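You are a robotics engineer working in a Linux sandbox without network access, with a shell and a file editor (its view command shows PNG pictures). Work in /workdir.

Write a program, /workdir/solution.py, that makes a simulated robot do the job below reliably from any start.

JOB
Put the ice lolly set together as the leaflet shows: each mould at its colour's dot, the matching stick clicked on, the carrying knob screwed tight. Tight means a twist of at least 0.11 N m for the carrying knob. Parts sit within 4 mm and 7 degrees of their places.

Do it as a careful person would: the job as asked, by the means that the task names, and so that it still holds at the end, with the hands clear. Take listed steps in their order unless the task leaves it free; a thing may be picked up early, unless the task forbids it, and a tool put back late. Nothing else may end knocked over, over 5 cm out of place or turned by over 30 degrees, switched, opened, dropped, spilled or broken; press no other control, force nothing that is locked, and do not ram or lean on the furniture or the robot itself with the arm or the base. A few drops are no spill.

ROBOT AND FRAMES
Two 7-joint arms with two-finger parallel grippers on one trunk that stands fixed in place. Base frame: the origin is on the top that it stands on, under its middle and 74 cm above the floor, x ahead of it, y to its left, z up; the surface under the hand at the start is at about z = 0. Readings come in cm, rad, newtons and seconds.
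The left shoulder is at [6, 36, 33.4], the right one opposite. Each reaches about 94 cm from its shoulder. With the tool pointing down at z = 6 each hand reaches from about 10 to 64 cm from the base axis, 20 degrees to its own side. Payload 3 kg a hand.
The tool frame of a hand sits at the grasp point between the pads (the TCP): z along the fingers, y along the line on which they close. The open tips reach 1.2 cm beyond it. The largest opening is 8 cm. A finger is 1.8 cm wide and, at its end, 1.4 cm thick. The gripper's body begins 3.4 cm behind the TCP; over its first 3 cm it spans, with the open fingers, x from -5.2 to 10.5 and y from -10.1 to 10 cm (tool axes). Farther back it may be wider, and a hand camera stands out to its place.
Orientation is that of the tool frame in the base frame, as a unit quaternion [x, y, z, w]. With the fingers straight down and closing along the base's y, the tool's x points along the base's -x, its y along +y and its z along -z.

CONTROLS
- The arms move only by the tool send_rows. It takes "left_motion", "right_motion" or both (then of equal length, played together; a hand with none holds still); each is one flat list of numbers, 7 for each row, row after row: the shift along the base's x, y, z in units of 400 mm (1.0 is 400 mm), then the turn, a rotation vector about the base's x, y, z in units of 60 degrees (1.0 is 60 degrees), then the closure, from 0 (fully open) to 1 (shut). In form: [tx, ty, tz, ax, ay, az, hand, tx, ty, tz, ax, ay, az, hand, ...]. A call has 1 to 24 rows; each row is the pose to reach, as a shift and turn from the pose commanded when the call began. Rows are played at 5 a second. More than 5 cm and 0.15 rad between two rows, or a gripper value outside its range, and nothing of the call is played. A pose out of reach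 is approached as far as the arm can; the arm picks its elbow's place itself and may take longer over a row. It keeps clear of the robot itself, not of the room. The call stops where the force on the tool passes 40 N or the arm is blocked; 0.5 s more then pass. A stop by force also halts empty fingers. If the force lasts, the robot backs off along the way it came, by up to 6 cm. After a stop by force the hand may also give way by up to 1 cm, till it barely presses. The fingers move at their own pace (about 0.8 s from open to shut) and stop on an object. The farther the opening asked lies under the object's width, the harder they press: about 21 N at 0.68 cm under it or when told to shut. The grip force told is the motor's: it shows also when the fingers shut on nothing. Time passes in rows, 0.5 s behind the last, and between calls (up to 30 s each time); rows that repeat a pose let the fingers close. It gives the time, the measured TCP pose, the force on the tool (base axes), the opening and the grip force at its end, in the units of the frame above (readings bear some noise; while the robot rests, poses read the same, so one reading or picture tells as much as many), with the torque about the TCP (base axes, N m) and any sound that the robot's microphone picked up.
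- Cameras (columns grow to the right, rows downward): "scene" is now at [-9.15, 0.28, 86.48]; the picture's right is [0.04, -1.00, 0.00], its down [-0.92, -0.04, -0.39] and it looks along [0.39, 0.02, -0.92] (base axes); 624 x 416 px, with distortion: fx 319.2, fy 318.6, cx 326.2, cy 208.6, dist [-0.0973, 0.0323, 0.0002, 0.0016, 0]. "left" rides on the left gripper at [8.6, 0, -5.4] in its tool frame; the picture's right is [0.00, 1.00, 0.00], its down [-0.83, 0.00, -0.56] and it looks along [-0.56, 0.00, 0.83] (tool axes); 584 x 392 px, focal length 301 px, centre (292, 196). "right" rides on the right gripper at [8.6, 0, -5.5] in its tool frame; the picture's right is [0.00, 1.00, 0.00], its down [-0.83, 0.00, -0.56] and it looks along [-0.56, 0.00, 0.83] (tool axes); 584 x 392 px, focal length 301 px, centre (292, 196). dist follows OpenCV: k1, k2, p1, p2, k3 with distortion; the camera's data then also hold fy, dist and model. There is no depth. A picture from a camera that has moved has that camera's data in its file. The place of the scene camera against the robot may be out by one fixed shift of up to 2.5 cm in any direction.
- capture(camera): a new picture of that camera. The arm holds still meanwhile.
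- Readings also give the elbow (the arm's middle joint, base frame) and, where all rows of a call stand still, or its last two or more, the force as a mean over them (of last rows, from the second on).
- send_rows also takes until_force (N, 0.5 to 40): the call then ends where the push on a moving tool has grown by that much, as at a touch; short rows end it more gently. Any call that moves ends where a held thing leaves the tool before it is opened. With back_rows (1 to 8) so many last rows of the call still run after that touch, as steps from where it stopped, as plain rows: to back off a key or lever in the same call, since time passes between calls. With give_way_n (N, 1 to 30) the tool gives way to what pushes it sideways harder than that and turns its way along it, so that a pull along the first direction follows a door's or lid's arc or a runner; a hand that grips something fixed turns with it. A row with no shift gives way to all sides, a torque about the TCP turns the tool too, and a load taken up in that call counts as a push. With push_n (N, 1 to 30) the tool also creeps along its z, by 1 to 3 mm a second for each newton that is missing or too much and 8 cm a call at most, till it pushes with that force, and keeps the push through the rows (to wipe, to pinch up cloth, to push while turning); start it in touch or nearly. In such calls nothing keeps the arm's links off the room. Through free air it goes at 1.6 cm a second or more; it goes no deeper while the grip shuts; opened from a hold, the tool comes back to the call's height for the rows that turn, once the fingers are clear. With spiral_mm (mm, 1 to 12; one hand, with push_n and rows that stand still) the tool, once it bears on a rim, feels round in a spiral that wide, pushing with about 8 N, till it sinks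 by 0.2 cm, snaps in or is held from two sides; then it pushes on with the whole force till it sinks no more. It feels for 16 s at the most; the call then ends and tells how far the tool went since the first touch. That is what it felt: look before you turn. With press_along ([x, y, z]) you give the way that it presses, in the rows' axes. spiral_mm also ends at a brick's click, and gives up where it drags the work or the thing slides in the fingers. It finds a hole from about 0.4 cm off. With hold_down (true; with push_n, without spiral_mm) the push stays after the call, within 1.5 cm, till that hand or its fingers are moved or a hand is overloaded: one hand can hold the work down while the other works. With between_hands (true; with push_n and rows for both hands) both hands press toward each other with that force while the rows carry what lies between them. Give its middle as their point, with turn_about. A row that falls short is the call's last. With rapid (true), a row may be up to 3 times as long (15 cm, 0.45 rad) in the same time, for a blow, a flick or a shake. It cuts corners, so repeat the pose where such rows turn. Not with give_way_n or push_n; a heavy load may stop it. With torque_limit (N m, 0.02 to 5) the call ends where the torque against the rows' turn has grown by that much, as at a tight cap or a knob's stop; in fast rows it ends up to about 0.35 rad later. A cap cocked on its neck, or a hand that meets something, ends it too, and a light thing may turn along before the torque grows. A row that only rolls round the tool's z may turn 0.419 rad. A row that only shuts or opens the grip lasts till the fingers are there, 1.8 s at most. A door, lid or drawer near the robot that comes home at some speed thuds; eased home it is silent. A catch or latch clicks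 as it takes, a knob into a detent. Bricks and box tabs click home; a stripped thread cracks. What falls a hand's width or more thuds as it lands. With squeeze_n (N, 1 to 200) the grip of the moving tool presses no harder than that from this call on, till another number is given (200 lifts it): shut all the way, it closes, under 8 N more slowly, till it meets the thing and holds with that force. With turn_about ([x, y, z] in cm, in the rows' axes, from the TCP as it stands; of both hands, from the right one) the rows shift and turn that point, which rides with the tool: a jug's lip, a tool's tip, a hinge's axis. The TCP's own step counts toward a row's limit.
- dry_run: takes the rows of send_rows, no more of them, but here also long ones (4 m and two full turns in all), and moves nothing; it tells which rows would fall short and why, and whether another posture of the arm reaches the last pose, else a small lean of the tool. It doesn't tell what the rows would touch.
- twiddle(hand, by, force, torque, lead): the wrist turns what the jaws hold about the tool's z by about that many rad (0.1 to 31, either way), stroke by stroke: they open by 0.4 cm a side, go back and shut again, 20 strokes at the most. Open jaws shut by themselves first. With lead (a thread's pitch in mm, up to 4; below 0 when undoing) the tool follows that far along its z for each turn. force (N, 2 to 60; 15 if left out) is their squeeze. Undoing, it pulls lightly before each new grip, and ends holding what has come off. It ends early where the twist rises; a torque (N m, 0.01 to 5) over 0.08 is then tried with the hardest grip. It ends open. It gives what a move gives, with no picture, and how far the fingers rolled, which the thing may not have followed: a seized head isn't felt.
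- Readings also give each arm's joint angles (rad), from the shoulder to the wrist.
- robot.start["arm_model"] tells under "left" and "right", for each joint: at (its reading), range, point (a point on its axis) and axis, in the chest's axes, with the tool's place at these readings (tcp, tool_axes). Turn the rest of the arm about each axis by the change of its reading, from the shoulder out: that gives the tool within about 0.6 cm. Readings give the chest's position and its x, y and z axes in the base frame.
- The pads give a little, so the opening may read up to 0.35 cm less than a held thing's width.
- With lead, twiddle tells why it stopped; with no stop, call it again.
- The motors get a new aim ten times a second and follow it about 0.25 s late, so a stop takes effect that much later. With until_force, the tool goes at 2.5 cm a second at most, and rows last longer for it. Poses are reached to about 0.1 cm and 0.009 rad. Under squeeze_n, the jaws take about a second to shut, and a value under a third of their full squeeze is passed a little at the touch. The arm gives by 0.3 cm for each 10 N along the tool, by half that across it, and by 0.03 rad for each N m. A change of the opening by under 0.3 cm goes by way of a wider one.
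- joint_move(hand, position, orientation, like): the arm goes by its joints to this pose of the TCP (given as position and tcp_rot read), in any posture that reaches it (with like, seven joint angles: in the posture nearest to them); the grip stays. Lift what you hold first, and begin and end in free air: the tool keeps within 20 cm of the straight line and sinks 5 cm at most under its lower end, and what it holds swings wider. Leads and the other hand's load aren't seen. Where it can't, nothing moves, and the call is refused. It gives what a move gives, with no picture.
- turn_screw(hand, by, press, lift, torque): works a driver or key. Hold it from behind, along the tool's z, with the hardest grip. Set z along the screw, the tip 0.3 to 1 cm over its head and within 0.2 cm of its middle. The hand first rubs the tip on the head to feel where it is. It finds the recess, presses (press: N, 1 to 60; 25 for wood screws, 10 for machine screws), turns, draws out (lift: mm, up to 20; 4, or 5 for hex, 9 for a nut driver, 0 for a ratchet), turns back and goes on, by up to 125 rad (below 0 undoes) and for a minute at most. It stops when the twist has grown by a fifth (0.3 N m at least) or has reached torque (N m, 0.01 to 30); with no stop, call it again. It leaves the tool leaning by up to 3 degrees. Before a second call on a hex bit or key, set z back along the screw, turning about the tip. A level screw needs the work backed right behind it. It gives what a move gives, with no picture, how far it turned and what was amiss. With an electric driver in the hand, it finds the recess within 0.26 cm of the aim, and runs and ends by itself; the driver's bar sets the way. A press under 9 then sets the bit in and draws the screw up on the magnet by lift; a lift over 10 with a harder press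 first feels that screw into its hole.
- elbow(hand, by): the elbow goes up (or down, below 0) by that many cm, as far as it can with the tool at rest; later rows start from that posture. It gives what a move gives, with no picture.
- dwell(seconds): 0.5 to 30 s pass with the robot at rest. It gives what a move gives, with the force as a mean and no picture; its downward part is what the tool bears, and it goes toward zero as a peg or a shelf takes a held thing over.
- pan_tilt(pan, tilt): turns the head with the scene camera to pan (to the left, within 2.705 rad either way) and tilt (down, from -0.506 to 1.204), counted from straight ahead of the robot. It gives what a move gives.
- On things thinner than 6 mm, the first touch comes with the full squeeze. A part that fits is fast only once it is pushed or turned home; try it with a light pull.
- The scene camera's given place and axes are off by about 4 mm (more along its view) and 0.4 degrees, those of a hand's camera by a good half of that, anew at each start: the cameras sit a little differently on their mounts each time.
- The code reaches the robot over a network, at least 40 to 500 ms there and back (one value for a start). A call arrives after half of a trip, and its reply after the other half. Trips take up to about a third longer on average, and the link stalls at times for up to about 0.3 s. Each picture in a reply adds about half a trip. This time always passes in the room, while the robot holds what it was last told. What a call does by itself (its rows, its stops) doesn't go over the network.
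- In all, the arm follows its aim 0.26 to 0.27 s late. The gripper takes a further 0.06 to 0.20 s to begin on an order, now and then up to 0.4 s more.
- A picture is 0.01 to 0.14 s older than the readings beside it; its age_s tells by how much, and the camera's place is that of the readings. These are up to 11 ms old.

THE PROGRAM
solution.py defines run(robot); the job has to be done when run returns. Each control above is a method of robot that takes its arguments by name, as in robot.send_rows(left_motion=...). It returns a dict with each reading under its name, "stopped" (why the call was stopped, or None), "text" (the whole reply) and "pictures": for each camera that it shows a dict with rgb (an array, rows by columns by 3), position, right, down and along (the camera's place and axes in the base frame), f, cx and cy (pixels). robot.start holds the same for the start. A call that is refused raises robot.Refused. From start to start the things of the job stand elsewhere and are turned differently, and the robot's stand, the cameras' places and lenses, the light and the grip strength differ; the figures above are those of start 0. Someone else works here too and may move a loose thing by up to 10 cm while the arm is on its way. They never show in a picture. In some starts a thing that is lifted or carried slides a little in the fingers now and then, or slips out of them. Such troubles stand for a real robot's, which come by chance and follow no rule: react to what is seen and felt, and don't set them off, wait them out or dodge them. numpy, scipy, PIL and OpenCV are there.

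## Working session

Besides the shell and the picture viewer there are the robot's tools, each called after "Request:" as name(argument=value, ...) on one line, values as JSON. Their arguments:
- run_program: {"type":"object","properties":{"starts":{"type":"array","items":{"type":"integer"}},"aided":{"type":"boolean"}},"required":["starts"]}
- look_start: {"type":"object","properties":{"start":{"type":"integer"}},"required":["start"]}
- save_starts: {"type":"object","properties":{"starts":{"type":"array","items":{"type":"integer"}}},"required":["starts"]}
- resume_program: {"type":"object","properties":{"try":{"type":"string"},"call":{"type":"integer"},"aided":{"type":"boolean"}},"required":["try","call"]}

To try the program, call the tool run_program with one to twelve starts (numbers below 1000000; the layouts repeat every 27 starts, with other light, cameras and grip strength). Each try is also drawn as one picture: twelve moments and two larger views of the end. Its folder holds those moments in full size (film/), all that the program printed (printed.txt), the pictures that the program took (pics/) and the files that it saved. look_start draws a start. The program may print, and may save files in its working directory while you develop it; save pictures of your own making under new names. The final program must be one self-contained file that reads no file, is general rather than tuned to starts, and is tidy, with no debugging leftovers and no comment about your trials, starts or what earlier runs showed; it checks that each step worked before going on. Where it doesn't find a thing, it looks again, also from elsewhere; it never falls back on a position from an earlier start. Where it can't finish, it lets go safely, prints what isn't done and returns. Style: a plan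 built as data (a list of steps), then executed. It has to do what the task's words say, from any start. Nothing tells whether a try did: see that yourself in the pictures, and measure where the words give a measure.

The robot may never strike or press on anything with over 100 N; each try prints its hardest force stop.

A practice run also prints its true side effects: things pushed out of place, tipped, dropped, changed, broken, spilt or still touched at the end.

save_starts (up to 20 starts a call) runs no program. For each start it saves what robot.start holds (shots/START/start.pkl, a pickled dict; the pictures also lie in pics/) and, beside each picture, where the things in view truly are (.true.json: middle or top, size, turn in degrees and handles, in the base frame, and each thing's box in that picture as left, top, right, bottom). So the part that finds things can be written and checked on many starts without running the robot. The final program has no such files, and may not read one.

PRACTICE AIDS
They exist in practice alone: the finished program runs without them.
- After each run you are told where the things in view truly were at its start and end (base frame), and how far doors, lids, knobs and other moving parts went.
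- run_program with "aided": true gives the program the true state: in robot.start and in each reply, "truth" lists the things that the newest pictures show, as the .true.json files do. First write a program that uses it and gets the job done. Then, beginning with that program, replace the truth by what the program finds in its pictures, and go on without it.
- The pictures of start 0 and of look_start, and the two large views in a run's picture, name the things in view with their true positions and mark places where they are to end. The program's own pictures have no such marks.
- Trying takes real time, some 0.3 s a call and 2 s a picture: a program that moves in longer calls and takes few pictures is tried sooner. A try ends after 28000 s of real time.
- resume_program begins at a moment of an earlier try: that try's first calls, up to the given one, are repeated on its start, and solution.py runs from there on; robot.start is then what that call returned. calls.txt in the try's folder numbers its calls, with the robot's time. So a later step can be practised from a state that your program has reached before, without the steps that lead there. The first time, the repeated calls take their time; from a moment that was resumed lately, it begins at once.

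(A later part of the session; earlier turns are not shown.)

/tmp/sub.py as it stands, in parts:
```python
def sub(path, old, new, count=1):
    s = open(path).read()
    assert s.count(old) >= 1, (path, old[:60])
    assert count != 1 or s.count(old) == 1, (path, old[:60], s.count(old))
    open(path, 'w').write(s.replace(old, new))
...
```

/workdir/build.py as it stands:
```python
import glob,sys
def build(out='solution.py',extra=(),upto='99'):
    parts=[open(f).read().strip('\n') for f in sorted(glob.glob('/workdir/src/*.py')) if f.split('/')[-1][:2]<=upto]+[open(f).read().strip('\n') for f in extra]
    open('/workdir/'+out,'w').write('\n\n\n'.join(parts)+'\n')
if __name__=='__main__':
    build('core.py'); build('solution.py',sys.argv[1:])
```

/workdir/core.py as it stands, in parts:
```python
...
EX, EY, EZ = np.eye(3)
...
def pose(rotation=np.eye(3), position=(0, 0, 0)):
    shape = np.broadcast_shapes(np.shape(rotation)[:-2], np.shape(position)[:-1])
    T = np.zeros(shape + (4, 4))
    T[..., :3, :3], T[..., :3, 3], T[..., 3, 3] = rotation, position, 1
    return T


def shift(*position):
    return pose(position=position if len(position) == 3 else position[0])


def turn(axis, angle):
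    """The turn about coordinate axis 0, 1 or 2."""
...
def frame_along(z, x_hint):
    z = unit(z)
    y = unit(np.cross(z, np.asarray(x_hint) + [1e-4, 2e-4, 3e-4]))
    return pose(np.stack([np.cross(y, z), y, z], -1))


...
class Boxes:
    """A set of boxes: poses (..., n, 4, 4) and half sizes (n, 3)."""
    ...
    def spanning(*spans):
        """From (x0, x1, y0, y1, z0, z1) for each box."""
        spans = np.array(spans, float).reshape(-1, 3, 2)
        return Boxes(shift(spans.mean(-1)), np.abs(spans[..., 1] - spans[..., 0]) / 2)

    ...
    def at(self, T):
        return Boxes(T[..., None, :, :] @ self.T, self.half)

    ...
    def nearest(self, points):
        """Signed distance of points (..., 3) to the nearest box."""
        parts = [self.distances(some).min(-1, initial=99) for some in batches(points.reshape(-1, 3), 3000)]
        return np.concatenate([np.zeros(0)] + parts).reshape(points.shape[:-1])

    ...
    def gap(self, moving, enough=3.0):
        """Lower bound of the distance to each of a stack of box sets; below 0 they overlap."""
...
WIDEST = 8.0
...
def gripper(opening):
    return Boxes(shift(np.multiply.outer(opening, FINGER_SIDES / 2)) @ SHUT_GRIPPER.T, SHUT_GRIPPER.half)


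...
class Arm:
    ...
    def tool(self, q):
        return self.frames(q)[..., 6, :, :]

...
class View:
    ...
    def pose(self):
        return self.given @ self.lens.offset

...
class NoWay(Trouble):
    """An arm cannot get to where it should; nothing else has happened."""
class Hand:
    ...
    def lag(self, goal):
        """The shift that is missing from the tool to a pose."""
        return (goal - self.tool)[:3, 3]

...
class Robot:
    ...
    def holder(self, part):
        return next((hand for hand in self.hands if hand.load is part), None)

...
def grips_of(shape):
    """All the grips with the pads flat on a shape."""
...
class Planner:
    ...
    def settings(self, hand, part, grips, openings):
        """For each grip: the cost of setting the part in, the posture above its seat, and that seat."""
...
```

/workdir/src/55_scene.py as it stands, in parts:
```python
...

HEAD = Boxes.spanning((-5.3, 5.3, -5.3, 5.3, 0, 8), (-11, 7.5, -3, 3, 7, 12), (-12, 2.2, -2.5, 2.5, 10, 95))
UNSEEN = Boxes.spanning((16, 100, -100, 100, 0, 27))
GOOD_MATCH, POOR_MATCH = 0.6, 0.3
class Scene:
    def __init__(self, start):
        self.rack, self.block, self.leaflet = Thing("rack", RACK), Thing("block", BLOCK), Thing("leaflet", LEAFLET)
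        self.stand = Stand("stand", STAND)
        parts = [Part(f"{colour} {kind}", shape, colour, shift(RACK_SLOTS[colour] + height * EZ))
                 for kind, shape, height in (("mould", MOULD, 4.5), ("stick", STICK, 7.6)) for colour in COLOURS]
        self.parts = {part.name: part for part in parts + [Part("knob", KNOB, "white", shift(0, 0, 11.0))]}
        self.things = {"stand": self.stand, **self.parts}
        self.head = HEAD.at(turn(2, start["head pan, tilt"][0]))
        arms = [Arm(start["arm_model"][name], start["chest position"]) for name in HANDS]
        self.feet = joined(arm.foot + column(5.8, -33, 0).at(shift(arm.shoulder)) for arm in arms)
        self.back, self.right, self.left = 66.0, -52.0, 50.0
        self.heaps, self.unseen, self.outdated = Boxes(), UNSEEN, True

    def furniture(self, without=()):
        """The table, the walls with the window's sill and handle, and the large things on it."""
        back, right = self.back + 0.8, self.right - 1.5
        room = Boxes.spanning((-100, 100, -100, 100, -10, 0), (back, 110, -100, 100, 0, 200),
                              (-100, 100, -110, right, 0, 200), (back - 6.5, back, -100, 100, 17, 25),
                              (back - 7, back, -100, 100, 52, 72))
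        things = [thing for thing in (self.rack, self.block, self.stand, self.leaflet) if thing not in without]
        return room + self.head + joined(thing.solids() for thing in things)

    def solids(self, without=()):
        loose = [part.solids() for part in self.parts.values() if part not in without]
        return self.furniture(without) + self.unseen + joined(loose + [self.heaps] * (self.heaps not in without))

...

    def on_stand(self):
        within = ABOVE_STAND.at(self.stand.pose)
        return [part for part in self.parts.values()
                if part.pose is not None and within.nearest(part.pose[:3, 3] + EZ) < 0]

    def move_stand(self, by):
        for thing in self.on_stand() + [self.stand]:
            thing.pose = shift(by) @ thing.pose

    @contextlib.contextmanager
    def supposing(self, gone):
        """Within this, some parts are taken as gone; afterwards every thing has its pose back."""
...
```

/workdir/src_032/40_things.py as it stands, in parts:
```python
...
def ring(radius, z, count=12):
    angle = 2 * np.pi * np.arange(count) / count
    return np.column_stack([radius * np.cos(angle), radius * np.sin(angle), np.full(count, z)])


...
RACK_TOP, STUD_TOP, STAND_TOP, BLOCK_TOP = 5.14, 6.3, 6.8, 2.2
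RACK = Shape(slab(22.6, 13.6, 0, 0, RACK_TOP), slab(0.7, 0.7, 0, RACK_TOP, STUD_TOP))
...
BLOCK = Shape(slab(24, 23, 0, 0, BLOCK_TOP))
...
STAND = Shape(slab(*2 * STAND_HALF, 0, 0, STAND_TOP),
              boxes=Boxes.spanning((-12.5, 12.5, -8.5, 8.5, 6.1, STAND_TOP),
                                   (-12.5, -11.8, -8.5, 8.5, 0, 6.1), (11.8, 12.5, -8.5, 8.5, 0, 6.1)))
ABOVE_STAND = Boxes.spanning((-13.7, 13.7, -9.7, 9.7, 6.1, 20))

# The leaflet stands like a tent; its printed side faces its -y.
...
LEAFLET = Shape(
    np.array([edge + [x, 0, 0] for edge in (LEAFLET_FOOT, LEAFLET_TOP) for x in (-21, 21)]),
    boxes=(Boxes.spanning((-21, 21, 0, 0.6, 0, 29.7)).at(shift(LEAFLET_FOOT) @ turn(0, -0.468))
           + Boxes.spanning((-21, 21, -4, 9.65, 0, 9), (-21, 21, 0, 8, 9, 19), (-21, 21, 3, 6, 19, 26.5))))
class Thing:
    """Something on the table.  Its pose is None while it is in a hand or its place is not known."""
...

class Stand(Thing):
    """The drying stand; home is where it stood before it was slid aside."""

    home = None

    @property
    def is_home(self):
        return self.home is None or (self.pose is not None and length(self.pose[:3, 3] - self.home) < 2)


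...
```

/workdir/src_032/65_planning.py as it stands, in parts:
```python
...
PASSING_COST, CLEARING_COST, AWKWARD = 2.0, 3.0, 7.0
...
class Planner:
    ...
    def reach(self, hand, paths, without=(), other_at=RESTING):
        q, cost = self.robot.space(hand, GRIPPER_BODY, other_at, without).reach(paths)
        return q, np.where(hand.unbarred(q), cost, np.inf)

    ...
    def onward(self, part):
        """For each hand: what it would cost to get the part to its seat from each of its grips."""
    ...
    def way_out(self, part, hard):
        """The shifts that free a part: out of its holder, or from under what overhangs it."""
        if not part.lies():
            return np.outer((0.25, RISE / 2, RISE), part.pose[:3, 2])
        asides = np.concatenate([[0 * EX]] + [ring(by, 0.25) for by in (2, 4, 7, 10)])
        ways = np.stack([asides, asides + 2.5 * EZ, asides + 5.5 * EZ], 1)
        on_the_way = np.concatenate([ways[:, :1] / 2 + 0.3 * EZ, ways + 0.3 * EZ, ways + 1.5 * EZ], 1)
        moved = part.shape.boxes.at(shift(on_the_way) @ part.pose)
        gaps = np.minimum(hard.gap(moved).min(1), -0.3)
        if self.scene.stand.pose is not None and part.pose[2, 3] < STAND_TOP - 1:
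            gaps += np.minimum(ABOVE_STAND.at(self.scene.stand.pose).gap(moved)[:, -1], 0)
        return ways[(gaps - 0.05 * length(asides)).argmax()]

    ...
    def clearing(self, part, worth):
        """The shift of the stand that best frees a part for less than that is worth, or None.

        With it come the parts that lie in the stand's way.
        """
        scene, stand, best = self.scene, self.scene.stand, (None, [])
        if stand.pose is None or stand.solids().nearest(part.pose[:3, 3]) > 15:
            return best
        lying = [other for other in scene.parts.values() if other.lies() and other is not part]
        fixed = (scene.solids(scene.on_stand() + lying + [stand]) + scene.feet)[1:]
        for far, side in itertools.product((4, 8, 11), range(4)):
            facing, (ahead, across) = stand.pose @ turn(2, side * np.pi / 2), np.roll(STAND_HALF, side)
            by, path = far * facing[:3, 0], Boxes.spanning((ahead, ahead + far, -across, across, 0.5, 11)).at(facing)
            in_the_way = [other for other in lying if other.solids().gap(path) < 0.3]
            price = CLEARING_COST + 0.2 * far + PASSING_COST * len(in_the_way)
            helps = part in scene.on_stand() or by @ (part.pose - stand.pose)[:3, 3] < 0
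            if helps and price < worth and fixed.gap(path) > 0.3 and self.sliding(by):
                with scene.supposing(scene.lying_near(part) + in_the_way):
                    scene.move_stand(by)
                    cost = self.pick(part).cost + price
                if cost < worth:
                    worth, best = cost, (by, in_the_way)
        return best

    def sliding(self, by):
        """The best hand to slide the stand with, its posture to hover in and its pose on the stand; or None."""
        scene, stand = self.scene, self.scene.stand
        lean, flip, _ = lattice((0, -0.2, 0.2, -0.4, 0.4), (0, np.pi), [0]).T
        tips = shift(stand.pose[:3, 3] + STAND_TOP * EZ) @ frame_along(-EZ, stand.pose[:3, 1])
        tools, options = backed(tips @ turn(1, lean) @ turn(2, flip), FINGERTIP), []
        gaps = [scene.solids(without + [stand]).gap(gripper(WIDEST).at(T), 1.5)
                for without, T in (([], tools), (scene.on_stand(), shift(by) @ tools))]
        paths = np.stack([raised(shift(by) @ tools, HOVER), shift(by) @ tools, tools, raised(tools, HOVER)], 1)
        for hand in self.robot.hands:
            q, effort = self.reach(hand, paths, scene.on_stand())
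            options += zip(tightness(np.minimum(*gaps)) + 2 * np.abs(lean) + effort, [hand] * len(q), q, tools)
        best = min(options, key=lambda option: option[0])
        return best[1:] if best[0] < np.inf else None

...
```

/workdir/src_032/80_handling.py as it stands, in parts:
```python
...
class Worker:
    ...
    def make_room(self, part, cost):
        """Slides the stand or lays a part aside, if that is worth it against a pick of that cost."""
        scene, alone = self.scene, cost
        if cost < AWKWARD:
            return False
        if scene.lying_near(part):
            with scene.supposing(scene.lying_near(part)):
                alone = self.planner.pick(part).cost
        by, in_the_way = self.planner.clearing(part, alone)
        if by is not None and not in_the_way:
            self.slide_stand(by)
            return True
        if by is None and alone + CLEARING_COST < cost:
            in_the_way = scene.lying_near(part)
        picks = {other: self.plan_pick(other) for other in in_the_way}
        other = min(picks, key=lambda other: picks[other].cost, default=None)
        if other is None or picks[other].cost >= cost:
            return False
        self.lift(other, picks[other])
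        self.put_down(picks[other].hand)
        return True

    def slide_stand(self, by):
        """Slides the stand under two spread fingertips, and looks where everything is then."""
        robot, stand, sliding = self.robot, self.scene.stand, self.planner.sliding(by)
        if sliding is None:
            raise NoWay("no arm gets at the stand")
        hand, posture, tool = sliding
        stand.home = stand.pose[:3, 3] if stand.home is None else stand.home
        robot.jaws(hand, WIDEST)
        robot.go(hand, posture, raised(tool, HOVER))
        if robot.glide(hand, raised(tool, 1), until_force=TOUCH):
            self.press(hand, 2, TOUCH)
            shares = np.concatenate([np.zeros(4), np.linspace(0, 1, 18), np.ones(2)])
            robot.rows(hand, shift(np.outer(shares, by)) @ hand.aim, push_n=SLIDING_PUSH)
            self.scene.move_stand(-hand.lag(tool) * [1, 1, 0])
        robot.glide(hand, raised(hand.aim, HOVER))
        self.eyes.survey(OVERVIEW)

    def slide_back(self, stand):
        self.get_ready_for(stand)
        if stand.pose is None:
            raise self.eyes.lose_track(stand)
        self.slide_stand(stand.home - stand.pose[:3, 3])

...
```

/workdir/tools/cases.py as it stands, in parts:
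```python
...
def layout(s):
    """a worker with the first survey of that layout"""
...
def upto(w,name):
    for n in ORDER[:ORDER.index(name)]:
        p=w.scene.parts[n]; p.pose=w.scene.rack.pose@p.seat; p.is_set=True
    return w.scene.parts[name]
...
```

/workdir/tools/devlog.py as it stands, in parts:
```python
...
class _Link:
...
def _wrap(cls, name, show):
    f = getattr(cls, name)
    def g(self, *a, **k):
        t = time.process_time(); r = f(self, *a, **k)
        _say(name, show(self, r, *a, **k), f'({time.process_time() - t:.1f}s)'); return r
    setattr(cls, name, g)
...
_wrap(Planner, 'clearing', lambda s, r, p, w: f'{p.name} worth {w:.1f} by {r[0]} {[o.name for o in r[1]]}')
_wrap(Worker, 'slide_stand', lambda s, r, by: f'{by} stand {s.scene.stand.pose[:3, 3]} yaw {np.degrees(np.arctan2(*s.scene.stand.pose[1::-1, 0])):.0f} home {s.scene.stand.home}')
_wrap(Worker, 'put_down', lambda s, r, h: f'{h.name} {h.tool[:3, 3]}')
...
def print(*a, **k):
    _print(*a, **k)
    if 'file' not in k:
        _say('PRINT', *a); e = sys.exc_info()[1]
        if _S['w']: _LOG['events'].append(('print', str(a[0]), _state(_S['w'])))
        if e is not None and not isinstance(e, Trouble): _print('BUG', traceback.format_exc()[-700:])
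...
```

View /workdir/view/a.png

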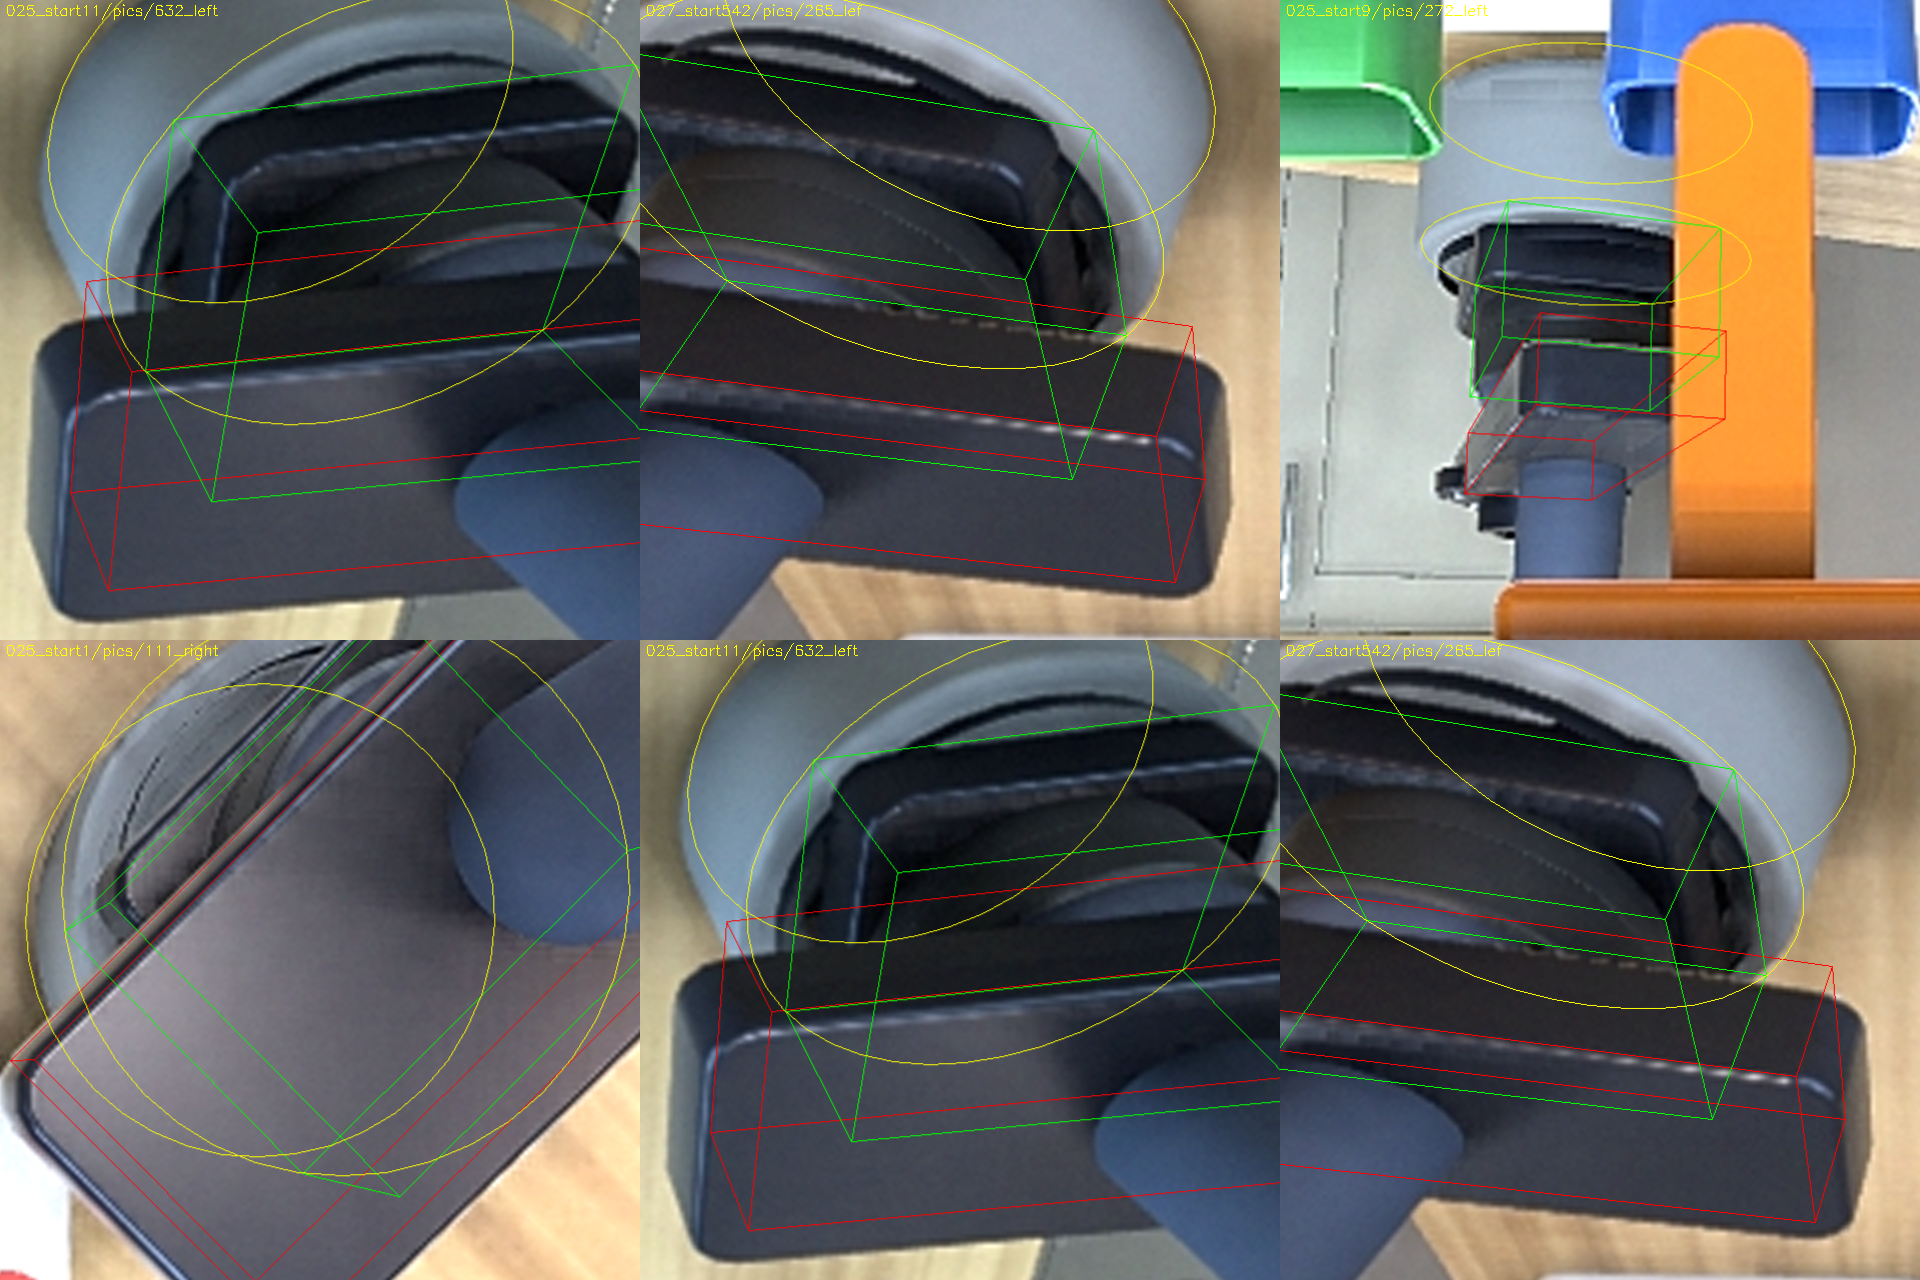

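```bash
cd /workdir && ./py /tmp/t2.py "Boxes.spanning((-10.5,7.05,-2.4,2.4,9.1,11.0),(-3.8,3.8,-2.8,2.8,4.5,9.1))"
```

```text
(no output)
```

View /workdir/view/a.png

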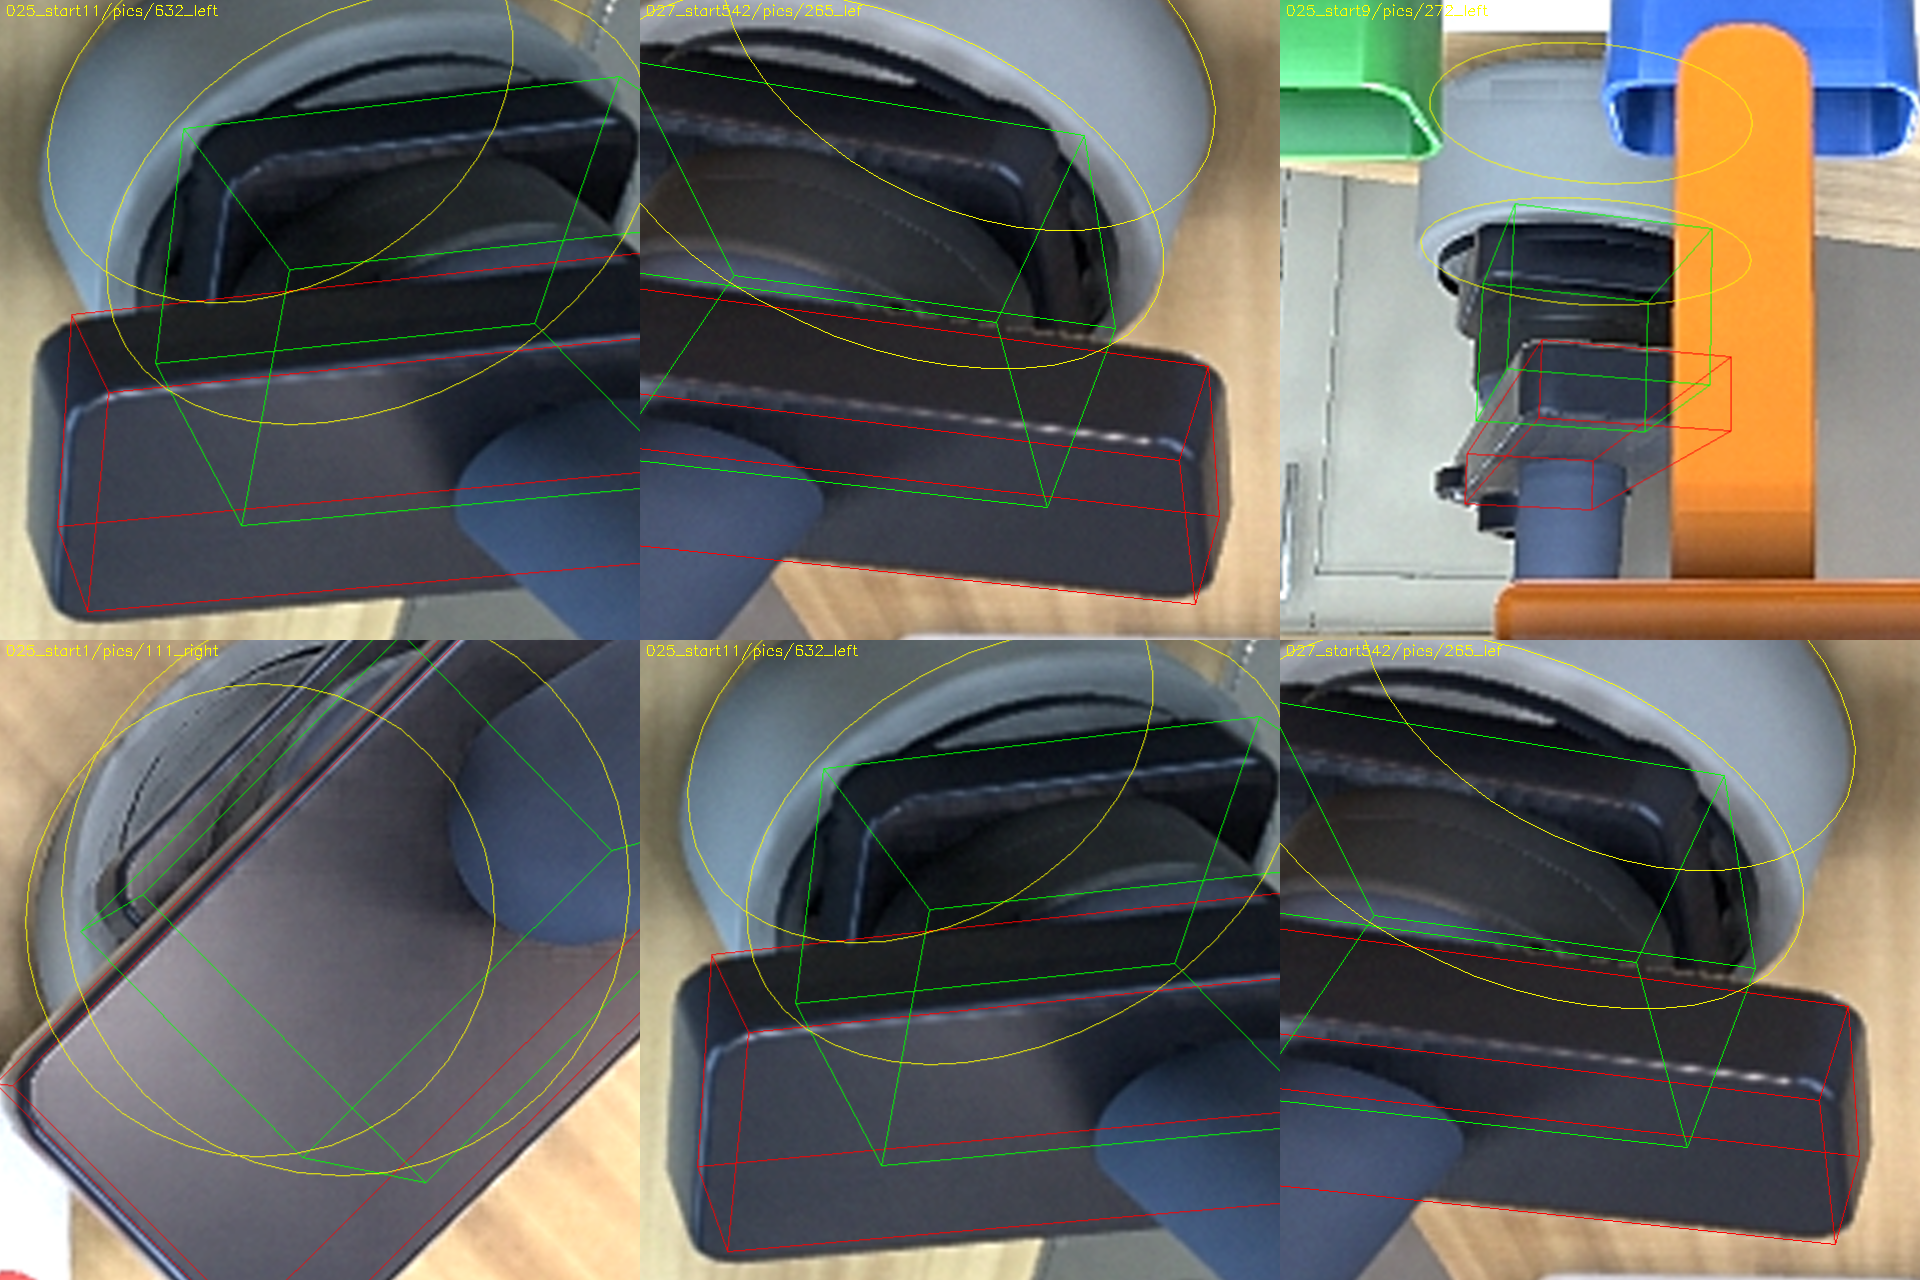

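```bash
cd /workdir && grep -n "HEAD\|\.head\|Scene(" src/*.py tools/*.py | cut -c1-200 && cat > /tmp/e.py <<'EOF'
from sub import sub
sub('src/55_scene.py','''HEAD = Boxes.spanning((-5.3, 5.3, -5.3, 5.3, 0, 8), (-11, 7.5, -3, 3, 7, 12), (-12, 2.2, -2.5, 2.5, 10, 95))
''','''# The mast between the arms: its foot, its neck, the plate on that and the leaning pole.
MAST = Boxes.spanning((-5.3, 5.3, -5.3, 5.3, 0, 5), (-4, 4, -3.2, 3.2, 5, 9), (-11, 7.4, -2.5, 2.5, 9, 11),
                      (-12, 2.2, -3, 3, 11, 14), (-12, 2.2, -2.5, 2.5, 14, 95))
''')
sub('src/55_scene.py','''        self.head = HEAD.at(turn(2, start["head pan, tilt"][0]))
''','')
sub('src/55_scene.py','room + self.head + joined','room + MAST + joined')
EOF
./py /tmp/e.py && ./py build.py tools/devlog.py && cat > /tmp/t.py <<'EOF'
from cases import *
for s,names in ((1,('red mould','red stick','green mould')),(11,('blue mould','blue stick','purple mould')),(10,('red mould',))):
 for name in names:
  for d in ((0,0,0),(-.7,0,0),(-1.5,0,0),(0,.7,0),(0,-.7,0),(0,0,.06),(0,0,-.06),(-.7,.7,-.06)):
    w=layout(s); w.scene.rack.pose=shift(d[0],d[1],0)@w.scene.rack.pose@turn(2,d[2])
    p=upto(w,name); g=grips_of(p.shape); g=g[(g.short<0.6)&(g.cost<1)]
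    out=[]
    for h in w.robot.hands:
        c=w.planner.settings(h,p,g.tool,g.opening)[0]+g.cost; k=c.argmin()
        out.append(f"{h.name} n={np.sum(c<np.inf)} best {c[k]:.1f} z{g.tool[k][2,3]:.1f} w{g.width[k]} p{np.degrees(np.arccos(-g.tool[k][2,2].clip(-1,1))):.0f} s{g.short[k]}")
    print(s,name,d,*out,flush=True)
EOF
timeout 560 ./py /tmp/t.py
```

```text
src/55_scene.py:5:HEAD = Boxes.spanning((-5.3, 5.3, -5.3, 5.3, 0, 8), (-11, 7.5, -3, 3, 7, 12), (-12, 2.2, -2.5, 2.5, 10, 95))
src/55_scene.py:18:        self.head = HEAD.at(turn(2, start["head pan, tilt"][0]))
src/55_scene.py:31:        return room + self.head + joined(thing.solids() for thing in things)
src/80_handling.py:22:        self.scene = Scene(link.start)
tools/testplan.py:7:    F=pickle.load(open(f[:-7]+'found.pkl','rb')); sc=Scene(d); sc.unseen=Boxes()
1 red mould (0, 0, 0) left n=6 best 2.8 z3.6 w4.5 p0 s0.0 right n=6 best 3.0 z3.6 w2.5 p30 s0.0
1 red mould (-0.7, 0, 0) left n=0 best inf z3.6 w2.5 p0 s0.0 right n=0 best inf z3.6 w2.5 p0 s0.0
1 red mould (-1.5, 0, 0) left n=0 best inf z3.6 w2.5 p0 s0.0 right n=0 best inf z3.6 w2.5 p0 s0.0
1 red mould (0, 0.7, 0) left n=8 best 3.2 z3.6 w2.5 p30 s0.0 right n=10 best 2.8 z3.6 w2.5 p15 s0.0
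1 red mould (0, -0.7, 0) left n=6 best 2.5 z3.6 w4.5 p0 s0.0 right n=6 best 2.7 z3.6 w4.5 p0 s0.0
1 red mould (0, 0, 0.06) left n=6 best 2.6 z3.6 w4.5 p0 s0.0 right n=4 best 2.8 z3.6 w2.5 p30 s0.0
1 red mould (0, 0, -0.06) left n=6 best 3.6 z3.6 w2.5 p30 s0.0 right n=6 best 3.1 z4.1 w2.5 p15 s0.5
1 red mould (-0.7, 0.7, -0.06) left n=0 best inf z3.6 w2.5 p0 s0.0 right n=0 best inf z3.6 w2.5 p0 s0.0
1 red stick (0, 0, 0) left n=26 best 1.0 z3.3 w1.2 p0 s0.0 right n=22 best 1.2 z3.3 w1.2 p0 s0.0
1 red stick (-0.7, 0, 0) left n=6 best 2.2 z3.3 w1.2 p0 s0.0 right n=8 best 2.1 z3.3 w1.2 p0 s0.0
1 red stick (-1.5, 0, 0) left n=0 best inf z3.3 w1.2 p0 s0.0 right n=0 best inf z3.3 w1.2 p0 s0.0
1 red stick (0, 0.7, 0) left n=26 best 0.9 z3.3 w1.2 p0 s0.0 right n=22 best 1.0 z3.3 w1.2 p0 s0.0
1 red stick (0, -0.7, 0) left n=26 best 1.2 z3.3 w1.2 p0 s0.0 right n=22 best 1.2 z3.3 w1.2 p0 s0.0
1 red stick (0, 0, 0.06) left n=22 best 1.4 z3.3 w1.2 p0 s0.0 right n=18 best 1.3 z3.3 w1.2 p0 s0.0
1 red stick (0, 0, -0.06) left n=12 best 0.9 z3.3 w1.2 p0 s0.0 right n=12 best 1.0 z3.3 w1.2 p0 s0.0
1 red stick (-0.7, 0.7, -0.06) left n=4 best 2.2 z3.3 w1.2 p0 s0.0 right n=6 best 2.0 z3.3 w1.2 p0 s0.0
1 green mould (0, 0, 0) left n=14 best 1.7 z3.6 w2.5 p15 s0.0 right n=12 best 1.2 z3.6 w2.5 p15 s0.0
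1 green mould (-0.7, 0, 0) left n=16 best 1.2 z3.6 w2.5 p15 s0.0 right n=12 best 1.6 z3.6 w2.5 p15 s0.0
1 green mould (-1.5, 0, 0) left n=12 best 1.8 z4.1 w2.5 p0 s0.5 right n=12 best 2.2 z4.0 w2.5 p30 s0.5
1 green mould (0, 0.7, 0) left n=18 best 1.1 z3.6 w2.5 p15 s0.0 right n=18 best 1.2 z3.6 w2.5 p15 s0.0
1 green mould (0, -0.7, 0) left n=12 best 1.1 z3.6 w2.5 p15 s0.0 right n=12 best 1.2 z3.6 w2.5 p15 s0.0
1 green mould (0, 0, 0.06) left n=18 best 1.1 z3.6 w2.5 p15 s0.0 right n=12 best 1.1 z3.6 w2.5 p15 s0.0
1 green mould (0, 0, -0.06) left n=16 best 1.1 z3.6 w2.5 p15 s0.0 right n=12 best 1.4 z3.6 w2.5 p15 s0.0
1 green mould (-0.7, 0.7, -0.06) left n=16 best 1.2 z3.6 w2.5 p15 s0.0 right n=16 best 1.5 z3.6 w2.5 p15 s0.0
11 blue mould (0, 0, 0) left n=20 best 2.6 z3.6 w2.5 p15 s0.0 right n=26 best 2.0 z4.1 w2.5 p0 s0.5
11 blue mould (-0.7, 0, 0) left n=20 best 3.0 z3.6 w2.5 p15 s0.0 right n=24 best 2.3 z3.6 w4.5 p0 s0.0
11 blue mould (-1.5, 0, 0) left n=0 best inf z3.6 w2.5 p0 s0.0 right n=4 best 2.3 z3.6 w4.5 p0 s0.0
11 blue mould (0, 0.7, 0) left n=20 best 2.6 z3.6 w2.5 p0 s0.0 right n=24 best 2.0 z3.6 w2.5 p0 s0.0
11 blue mould (0, -0.7, 0) left n=14 best 2.2 z3.6 w2.5 p0 s0.0 right n=16 best 2.0 z4.1 w2.5 p0 s0.5
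11 blue mould (0, 0, 0.06) left n=20 best 2.3 z3.6 w2.5 p0 s0.0 right n=26 best 2.0 z3.6 w2.5 p0 s0.0
11 blue mould (0, 0, -0.06) left n=20 best 2.3 z3.6 w2.5 p0 s0.0 right n=26 best 2.0 z3.6 w2.5 p0 s0.0
11 blue mould (-0.7, 0.7, -0.06) left n=16 best 2.9 z3.6 w2.5 p15 s0.0 right n=22 best 2.3 z3.6 w4.5 p0 s0.0
11 blue stick (0, 0, 0) left n=28 best 1.3 z3.3 w1.2 p0 s0.0 right n=32 best 1.3 z3.3 w1.2 p0 s0.0
11 blue stick (-0.7, 0, 0) left n=26 best 2.1 z3.3 w1.2 p30 s0.0 right n=28 best 1.6 z3.1 w2.2 p0 s0.0
11 blue stick (-1.5, 0, 0) left n=8 best 1.9 z3.1 w2.2 p0 s0.0 right n=8 best 1.6 z3.1 w2.2 p0 s0.0
11 blue stick (0, 0.7, 0) left n=28 best 1.2 z3.3 w1.2 p0 s0.0 right n=30 best 1.3 z3.3 w1.2 p0 s0.0
11 blue stick (0, -0.7, 0) left n=32 best 1.5 z3.3 w1.2 p0 s0.0 right n=28 best 1.3 z3.3 w1.2 p0 s0.0
11 blue stick (0, 0, 0.06) left n=28 best 1.4 z3.3 w1.2 p0 s0.0 right n=28 best 1.3 z3.3 w1.2 p0 s0.0
11 blue stick (0, 0, -0.06) left n=32 best 1.1 z3.3 w1.2 p0 s0.0 right n=30 best 1.3 z3.3 w1.2 p0 s0.0
11 blue stick (-0.7, 0.7, -0.06) left n=24 best 1.6 z3.1 w2.2 p0 s0.0 right n=30 best 1.6 z3.1 w2.2 p0 s0.0
11 purple mould (0, 0, 0) left n=12 best 1.6 z3.6 w4.5 p15 s0.0 right n=12 best 2.1 z3.6 w2.5 p15 s0.0
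11 purple mould (-0.7, 0, 0) left n=8 best 1.6 z3.6 w4.5 p15 s0.0 right n=8 best 2.6 z3.6 w2.5 p15 s0.0
11 purple mould (-1.5, 0, 0) left n=8 best 1.6 z3.6 w4.5 p15 s0.0 right n=12 best 2.3 z3.6 w2.5 p15 s0.0
11 purple mould (0, 0.7, 0) left n=12 best 1.6 z3.6 w4.5 p15 s0.0 right n=10 best 3.1 z3.6 w2.5 p15 s0.0
11 purple mould (0, -0.7, 0) left n=12 best 1.5 z3.6 w4.5 p15 s0.0 right n=12 best 1.5 z3.6 w2.5 p15 s0.0
11 purple mould (0, 0, 0.06) left n=12 best 1.5 z3.6 w4.5 p15 s0.0 right n=12 best 1.2 z3.6 w2.5 p15 s0.0
11 purple mould (0, 0, -0.06) left n=8 best 1.6 z3.6 w4.5 p15 s0.0 right n=8 best 3.6 z3.6 w4.5 p30 s0.0
11 purple mould (-0.7, 0.7, -0.06) left n=6 best 1.6 z3.6 w4.5 p15 s0.0 right n=4 best 3.6 z3.6 w4.5 p30 s0.0
10 red mould (0, 0, 0) left n=18 best 1.7 z4.1 w2.5 p0 s0.5 right n=12 best 2.0 z4.1 w2.5 p15 s0.5
10 red mould (-0.7, 0, 0) left n=14 best 1.7 z4.1 w2.5 p0 s0.5 right n=6 best 2.7 z3.6 w2.5 p15 s0.0
10 red mould (-1.5, 0, 0) left n=12 best 1.8 z4.1 w2.5 p0 s0.5 right n=6 best 2.7 z3.6 w2.5 p15 s0.0
10 red mould (0, 0.7, 0) left n=18 best 1.7 z4.1 w2.5 p0 s0.5 right n=12 best 2.1 z4.1 w2.5 p15 s0.5
10 red mould (0, -0.7, 0) left n=18 best 1.5 z3.6 w2.5 p15 s0.0 right n=12 best 2.1 z4.1 w2.5 p15 s0.5
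10 red mould (0, 0, 0.06) left n=18 best 1.2 z3.6 w2.5 p15 s0.0 right n=12 best 2.0 z4.1 w2.5 p15 s0.5
10 red mould (0, 0, -0.06) left n=18 best 1.7 z4.1 w2.5 p0 s0.5 right n=12 best 2.1 z4.1 w2.5 p15 s0.5
10 red mould (-0.7, 0.7, -0.06) left n=10 best 1.7 z4.1 w2.5 p0 s0.5 right n=8 best 3.1 z3.6 w2.5 p0 s0.0
```

```bash
cd /workdir && grep -n "on_stand\|move_stand\|slide_stand\|sliding\|ABOVE_STAND\|Stand\b\|\.things" src/*.py tools/devlog.py tools/x_trouble.py | cut -c1-170 && cat > /tmp/e.py <<'EOF'
from sub import sub
f='src/40_things.py'
sub(f,'''ABOVE_STAND = Boxes.spanning((-13.7, 13.7, -9.7, 9.7, 6.1, 20))
''','')
sub(f,'''class Stand(Thing):
    """The drying stand; home is where it stood before it was slid aside."""

    home = None

''','''class Holder(Thing):
    """The rack or the drying stand; home is where it stood before it was slid aside."""

    def __init__(self, name, shape):
        super().__init__(name, shape)
        self.corner, self.home = shape.pieces[0].max(0), None

    def above(self):
        """The space from its plate upward."""
        x, y, z = self.corner + [1.2, 1.2, -0.7]
        return Boxes.spanning((-x, x, -y, y, z, 20)).at(self.pose)

''')
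f='src/55_scene.py'
sub(f,'''        self.rack, self.block, self.leaflet = Thing("rack", RACK), Thing("block", BLOCK), Thing("leaflet", LEAFLET)
        self.stand = Stand("stand", STAND)
''','''        self.rack, self.stand = Holder("rack", RACK), Holder("stand", STAND)
        self.block, self.leaflet = Thing("block", BLOCK), Thing("leaflet", LEAFLET)
''')
sub(f,'''{"stand": self.stand, **self.parts}''','''{"rack": self.rack, "stand": self.stand, **self.parts}''')
sub(f,'''    def on_stand(self):
        within = ABOVE_STAND.at(self.stand.pose)
        return [part for part in self.parts.values()
                if part.pose is not None and within.nearest(part.pose[:3, 3] + EZ) < 0]

    def move_stand(self, by):
        for thing in self.on_stand() + [self.stand]:
            thing.pose = shift(by) @ thing.pose
''','''    def riders(self, holder):
        """The parts that go along with a holder."""
        return [part for part in self.parts.values()
                if part.pose is not None and holder.above().nearest(part.pose[:3, 3] + EZ) < 0]

    def slide(self, holder, by):
        for thing in self.riders(holder) + [holder]:
            thing.pose = shift(by) @ thing.pose
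''')
f='src/65_planning.py'
sub(f,'ABOVE_STAND.at(self.scene.stand.pose).gap','self.scene.stand.above().gap')
sub(f,'scene.solids(scene.on_stand() + lying + [stand])','scene.solids(scene.riders(stand) + lying + [stand])')
sub(f,'helps = part in scene.on_stand() or','helps = part in scene.riders(stand) or')
sub(f,'and self.sliding(by):','and self.sliding(stand, by):')
sub(f,'scene.move_stand(by)','scene.slide(stand, by)')
sub(f,'''    def sliding(self, by):
        """The best hand to slide the stand with, its posture to hover in and its pose on the stand; or None."""
        scene, stand = self.scene, self.scene.stand
''','''    def drawing_out(self, part):
        """The shift of the rack that brings a part's seat within reach, or None if none is needed or helps."""
        scene, rack = self.scene, self.scene.rack

        def effort():
            return min(costs.min() for costs in self.onward(part).values())

        if effort() < np.inf:
            return None
        fixed, least, best = (scene.solids(scene.riders(rack) + [rack]) + scene.feet)[1:], np.inf, None
        for by in ring(2.5, 0, 8):
            if fixed.gap(rack.solids().at(shift(by))) > 0.3 and self.sliding(rack, by):
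                with scene.supposing([]):
                    scene.slide(rack, by)
                    cost = effort()
                if cost < least:
                    least, best = cost, by
        return best

    def sliding(self, holder, by):
        """The best hand to slide a holder with, its posture to hover in and its pose on the holder; or None."""
        scene, riders = self.scene, self.scene.riders(holder)
''')
sub(f,'''        tips = shift(stand.pose[:3, 3] + STAND_TOP * EZ) @ frame_along(-EZ, stand.pose[:3, 1])
''','''        tips = shift(holder.pose[:3, 3] + holder.corner * EZ) @ frame_along(-EZ, holder.pose[:3, 1])
''')
sub(f,'''        gaps = [scene.solids(without + [stand]).gap(gripper(WIDEST).at(T), 1.5)
                for without, T in (([], tools), (scene.on_stand(), shift(by) @ tools))]
''','''        gaps = [scene.solids(without + [holder]).gap(gripper(WIDEST).at(T), 1.5)
                for without, T in (([], tools), (riders, shift(by) @ tools))]
''')
sub(f,'self.reach(hand, paths, scene.on_stand())','self.reach(hand, paths, riders)')
f='src/80_handling.py'
sub(f,'''        """Slides the stand or lays a part aside, if that is worth it against a pick of that cost."""
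        scene, alone = self.scene, cost
        if cost < AWKWARD:
            return False
''','''        """Slides a holder or lays a part aside, if that is worth it against a pick of that cost."""
        scene, alone = self.scene, cost
        if cost < AWKWARD:
            return False
        by = self.planner.drawing_out(part)
        if by is not None:
            self.slide(scene.rack, by)
            return True
''')
sub(f,'''            self.slide_stand(by)
''','''            self.slide(scene.stand, by)
''')
sub(f,'''    def slide_stand(self, by):
        """Slides the stand under two spread fingertips, and looks where everything is then."""
        robot, stand, sliding = self.robot, self.scene.stand, self.planner.sliding(by)
        if sliding is None:
            raise NoWay("no arm gets at the stand")
        hand, posture, tool = sliding
        stand.home = stand.pose[:3, 3] if stand.home is None else stand.home
''','''    def slide(self, holder, by):
        """Slides a holder under two spread fingertips, and looks where everything is then."""
        robot, sliding = self.robot, self.planner.sliding(holder, by)
        if sliding is None:
            raise NoWay(f"no arm gets at the {holder.name}")
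        hand, posture, tool = sliding
        holder.home = holder.pose[:3, 3] if holder.home is None else holder.home
''')
sub(f,'self.scene.move_stand(-hand.lag(tool) * [1, 1, 0])','self.scene.slide(holder, -hand.lag(tool) * [1, 1, 0])')
sub(f,'self.slide_stand(stand.home - stand.pose[:3, 3])','self.slide(stand, stand.home - stand.pose[:3, 3])')
f='tools/devlog.py'
sub(f,'''_wrap(Worker, 'slide_stand', lambda s, r, by: f'{by} stand {s.scene.stand.pose[:3, 3]} yaw {np.degrees(np.arctan2(*s.scene.stand.pose[1::-1, 0])):.0f} home {s.scene.stand.home}')''',
'''_wrap(Worker, 'slide', lambda s, r, h, by: f'{by} {h.name} {h.pose[:3, 3]} yaw {np.degrees(np.arctan2(*h.pose[1::-1, 0])):.0f} home {h.home}')
_wrap(Planner, 'drawing_out', lambda s, r, p: f'{p.name} {r}')''')
EOF
./py /tmp/e.py && ./py build.py tools/devlog.py && cat > /tmp/t.py <<'EOF'
from cases import *
w=layout(1); print(w.scene.stand.corner,w.scene.rack.corner)
for s,names in ((1,('red mould','red stick')),(11,('blue mould',))):
 for name in names:
  for d in ((0,0,0),(-.7,0,0),(-1.5,0,0),(-2,0,0)):
    w=layout(s); w.scene.rack.pose=shift(d[0],d[1],0)@w.scene.rack.pose@turn(2,d[2])
    p=upto(w,name); t=time.time(); r0=w.scene.rack.pose.copy(); print(s,name,d,w.planner.drawing_out(p),round(time.time()-t,1),np.abs(r0-w.scene.rack.pose).max(),[x.name for x in w.scene.riders(w.scene.rack)],flush=True)
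EOF
timeout 560 ./py /tmp/t.py
```

```text
src/40_things.py:74:ABOVE_STAND = Boxes.spanning((-13.7, 13.7, -9.7, 9.7, 6.1, 20))
src/40_things.py:95:class Stand(Thing):
src/55_scene.py:15:        self.stand = Stand("stand", STAND)
src/55_scene.py:19:        self.things = {"stand": self.stand, **self.parts}
src/55_scene.py:58:    def on_stand(self):
src/55_scene.py:59:        within = ABOVE_STAND.at(self.stand.pose)
src/55_scene.py:63:    def move_stand(self, by):
src/55_scene.py:64:        for thing in self.on_stand() + [self.stand]:
src/55_scene.py:70:        poses = {thing: thing.pose for thing in self.things.values()}
src/65_planning.py:139:            gaps += np.minimum(ABOVE_STAND.at(self.scene.stand.pose).gap(moved)[:, -1], 0)
src/65_planning.py:207:        fixed = (scene.solids(scene.on_stand() + lying + [stand]) + scene.feet)[1:]
src/65_planning.py:213:            helps = part in scene.on_stand() or by @ (part.pose - stand.pose)[:3, 3] < 0
src/65_planning.py:214:            if helps and price < worth and fixed.gap(path) > 0.3 and self.sliding(by):
src/65_planning.py:216:                    scene.move_stand(by)
src/65_planning.py:222:    def sliding(self, by):
src/65_planning.py:229:                for without, T in (([], tools), (scene.on_stand(), shift(by) @ tools))]
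src/65_planning.py:232:            q, effort = self.reach(hand, paths, scene.on_stand())
src/80_handling.py:91:            self.slide_stand(by)
src/80_handling.py:103:    def slide_stand(self, by):
src/80_handling.py:105:        robot, stand, sliding = self.robot, self.scene.stand, self.planner.sliding(by)
src/80_handling.py:106:        if sliding is None:
src/80_handling.py:108:        hand, posture, tool = sliding
src/80_handling.py:116:            self.scene.move_stand(-hand.lag(tool) * [1, 1, 0])
src/80_handling.py:124:        self.slide_stand(stand.home - stand.pose[:3, 3])
src/90_plan.py:49:    things = worker.scene.things
src/90_plan.py:64:        undone = [step.text for step in PLAN if not is_done(step, worker.scene.things)]
tools/devlog.py:61:_wrap(Worker, 'slide_stand', lambda s, r, by: f'{by} stand {s.scene.stand.pose[:3, 3]} yaw {np.degrees(np.arctan2(*s.scene.stand.pose[1::-1, 0])):.0f} 
tools/x_trouble.py:24:        if part in s.on_stand(): group = [s.stand] + s.on_stand()
[12.5  8.5  6.8] [11.3   6.8   5.14]
1 red mould (0, 0, 0) None 4.0 0.0 ['orange mould', 'yellow mould']
1 red mould (-0.7, 0, 0) [1.76776695 1.76776695 0.        ] 3.3 0.0 ['orange mould', 'yellow mould']
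1 red mould (-1.5, 0, 0) [2.5 0.  0. ] 1.4 0.0 ['orange mould', 'yellow mould']
1 red mould (-2, 0, 0) [2.5 0.  0. ] 0.5 0.0 ['orange mould', 'yellow mould']
1 red stick (0, 0, 0) None 8.8 0.0 ['red mould', 'orange mould', 'yellow mould', 'green mould', 'blue mould', 'purple mould', 'orange stick', 'yellow stick']
1 red stick (-0.7, 0, 0) None 1.9 0.0 ['red mould', 'orange mould', 'yellow mould', 'green mould', 'blue mould', 'purple mould', 'orange stick', 'yellow stick']
1 red stick (-1.5, 0, 0) [ 1.76776695 -1.76776695  0.        ] 3.8 0.0 ['red mould', 'orange mould', 'yellow mould', 'green mould', 'blue mould', 'purple mould', 'orange stick', 'yellow stick']
1 red stick (-2, 0, 0) [2.5 0.  0. ] 0.7 0.0 ['red mould', 'orange mould', 'yellow mould', 'green mould', 'blue mould', 'purple mould', 'orange stick', 'yellow stick']
11 blue mould (0, 0, 0) None 1.0 0.0 ['red mould', 'orange mould', 'yellow mould', 'purple mould']
11 blue mould (-0.7, 0, 0) None 0.4 0.0 ['red mould', 'orange mould', 'yellow mould', 'purple mould']
11 blue mould (-1.5, 0, 0) None 0.6 0.0 ['red mould', 'orange mould', 'yellow mould', 'purple mould']
11 blue mould (-2, 0, 0) None 0.2 0.0 ['red mould', 'orange mould', 'yellow mould', 'purple mould']
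```

```bash
cd /workdir && sed -i 's/s.on_stand()/s.riders(s.stand)/g' tools/x_trouble.py && cat > tools/x_mast.py <<'EOF'
_run_mast = run
def run(robot):
    global MAST, PLAN
    if list(robot.start['head pan, tilt']) == [-0.07, 1.075]:
        MAST = MAST + Boxes.spanning((0, 3.6, -3, 3, 11, 30))
        PLAN = PLAN[:3]
    _run_mast(robot)
EOF
./py build.py tools/devlog.py tools/x_mast.py
```

```text
(no output)
```

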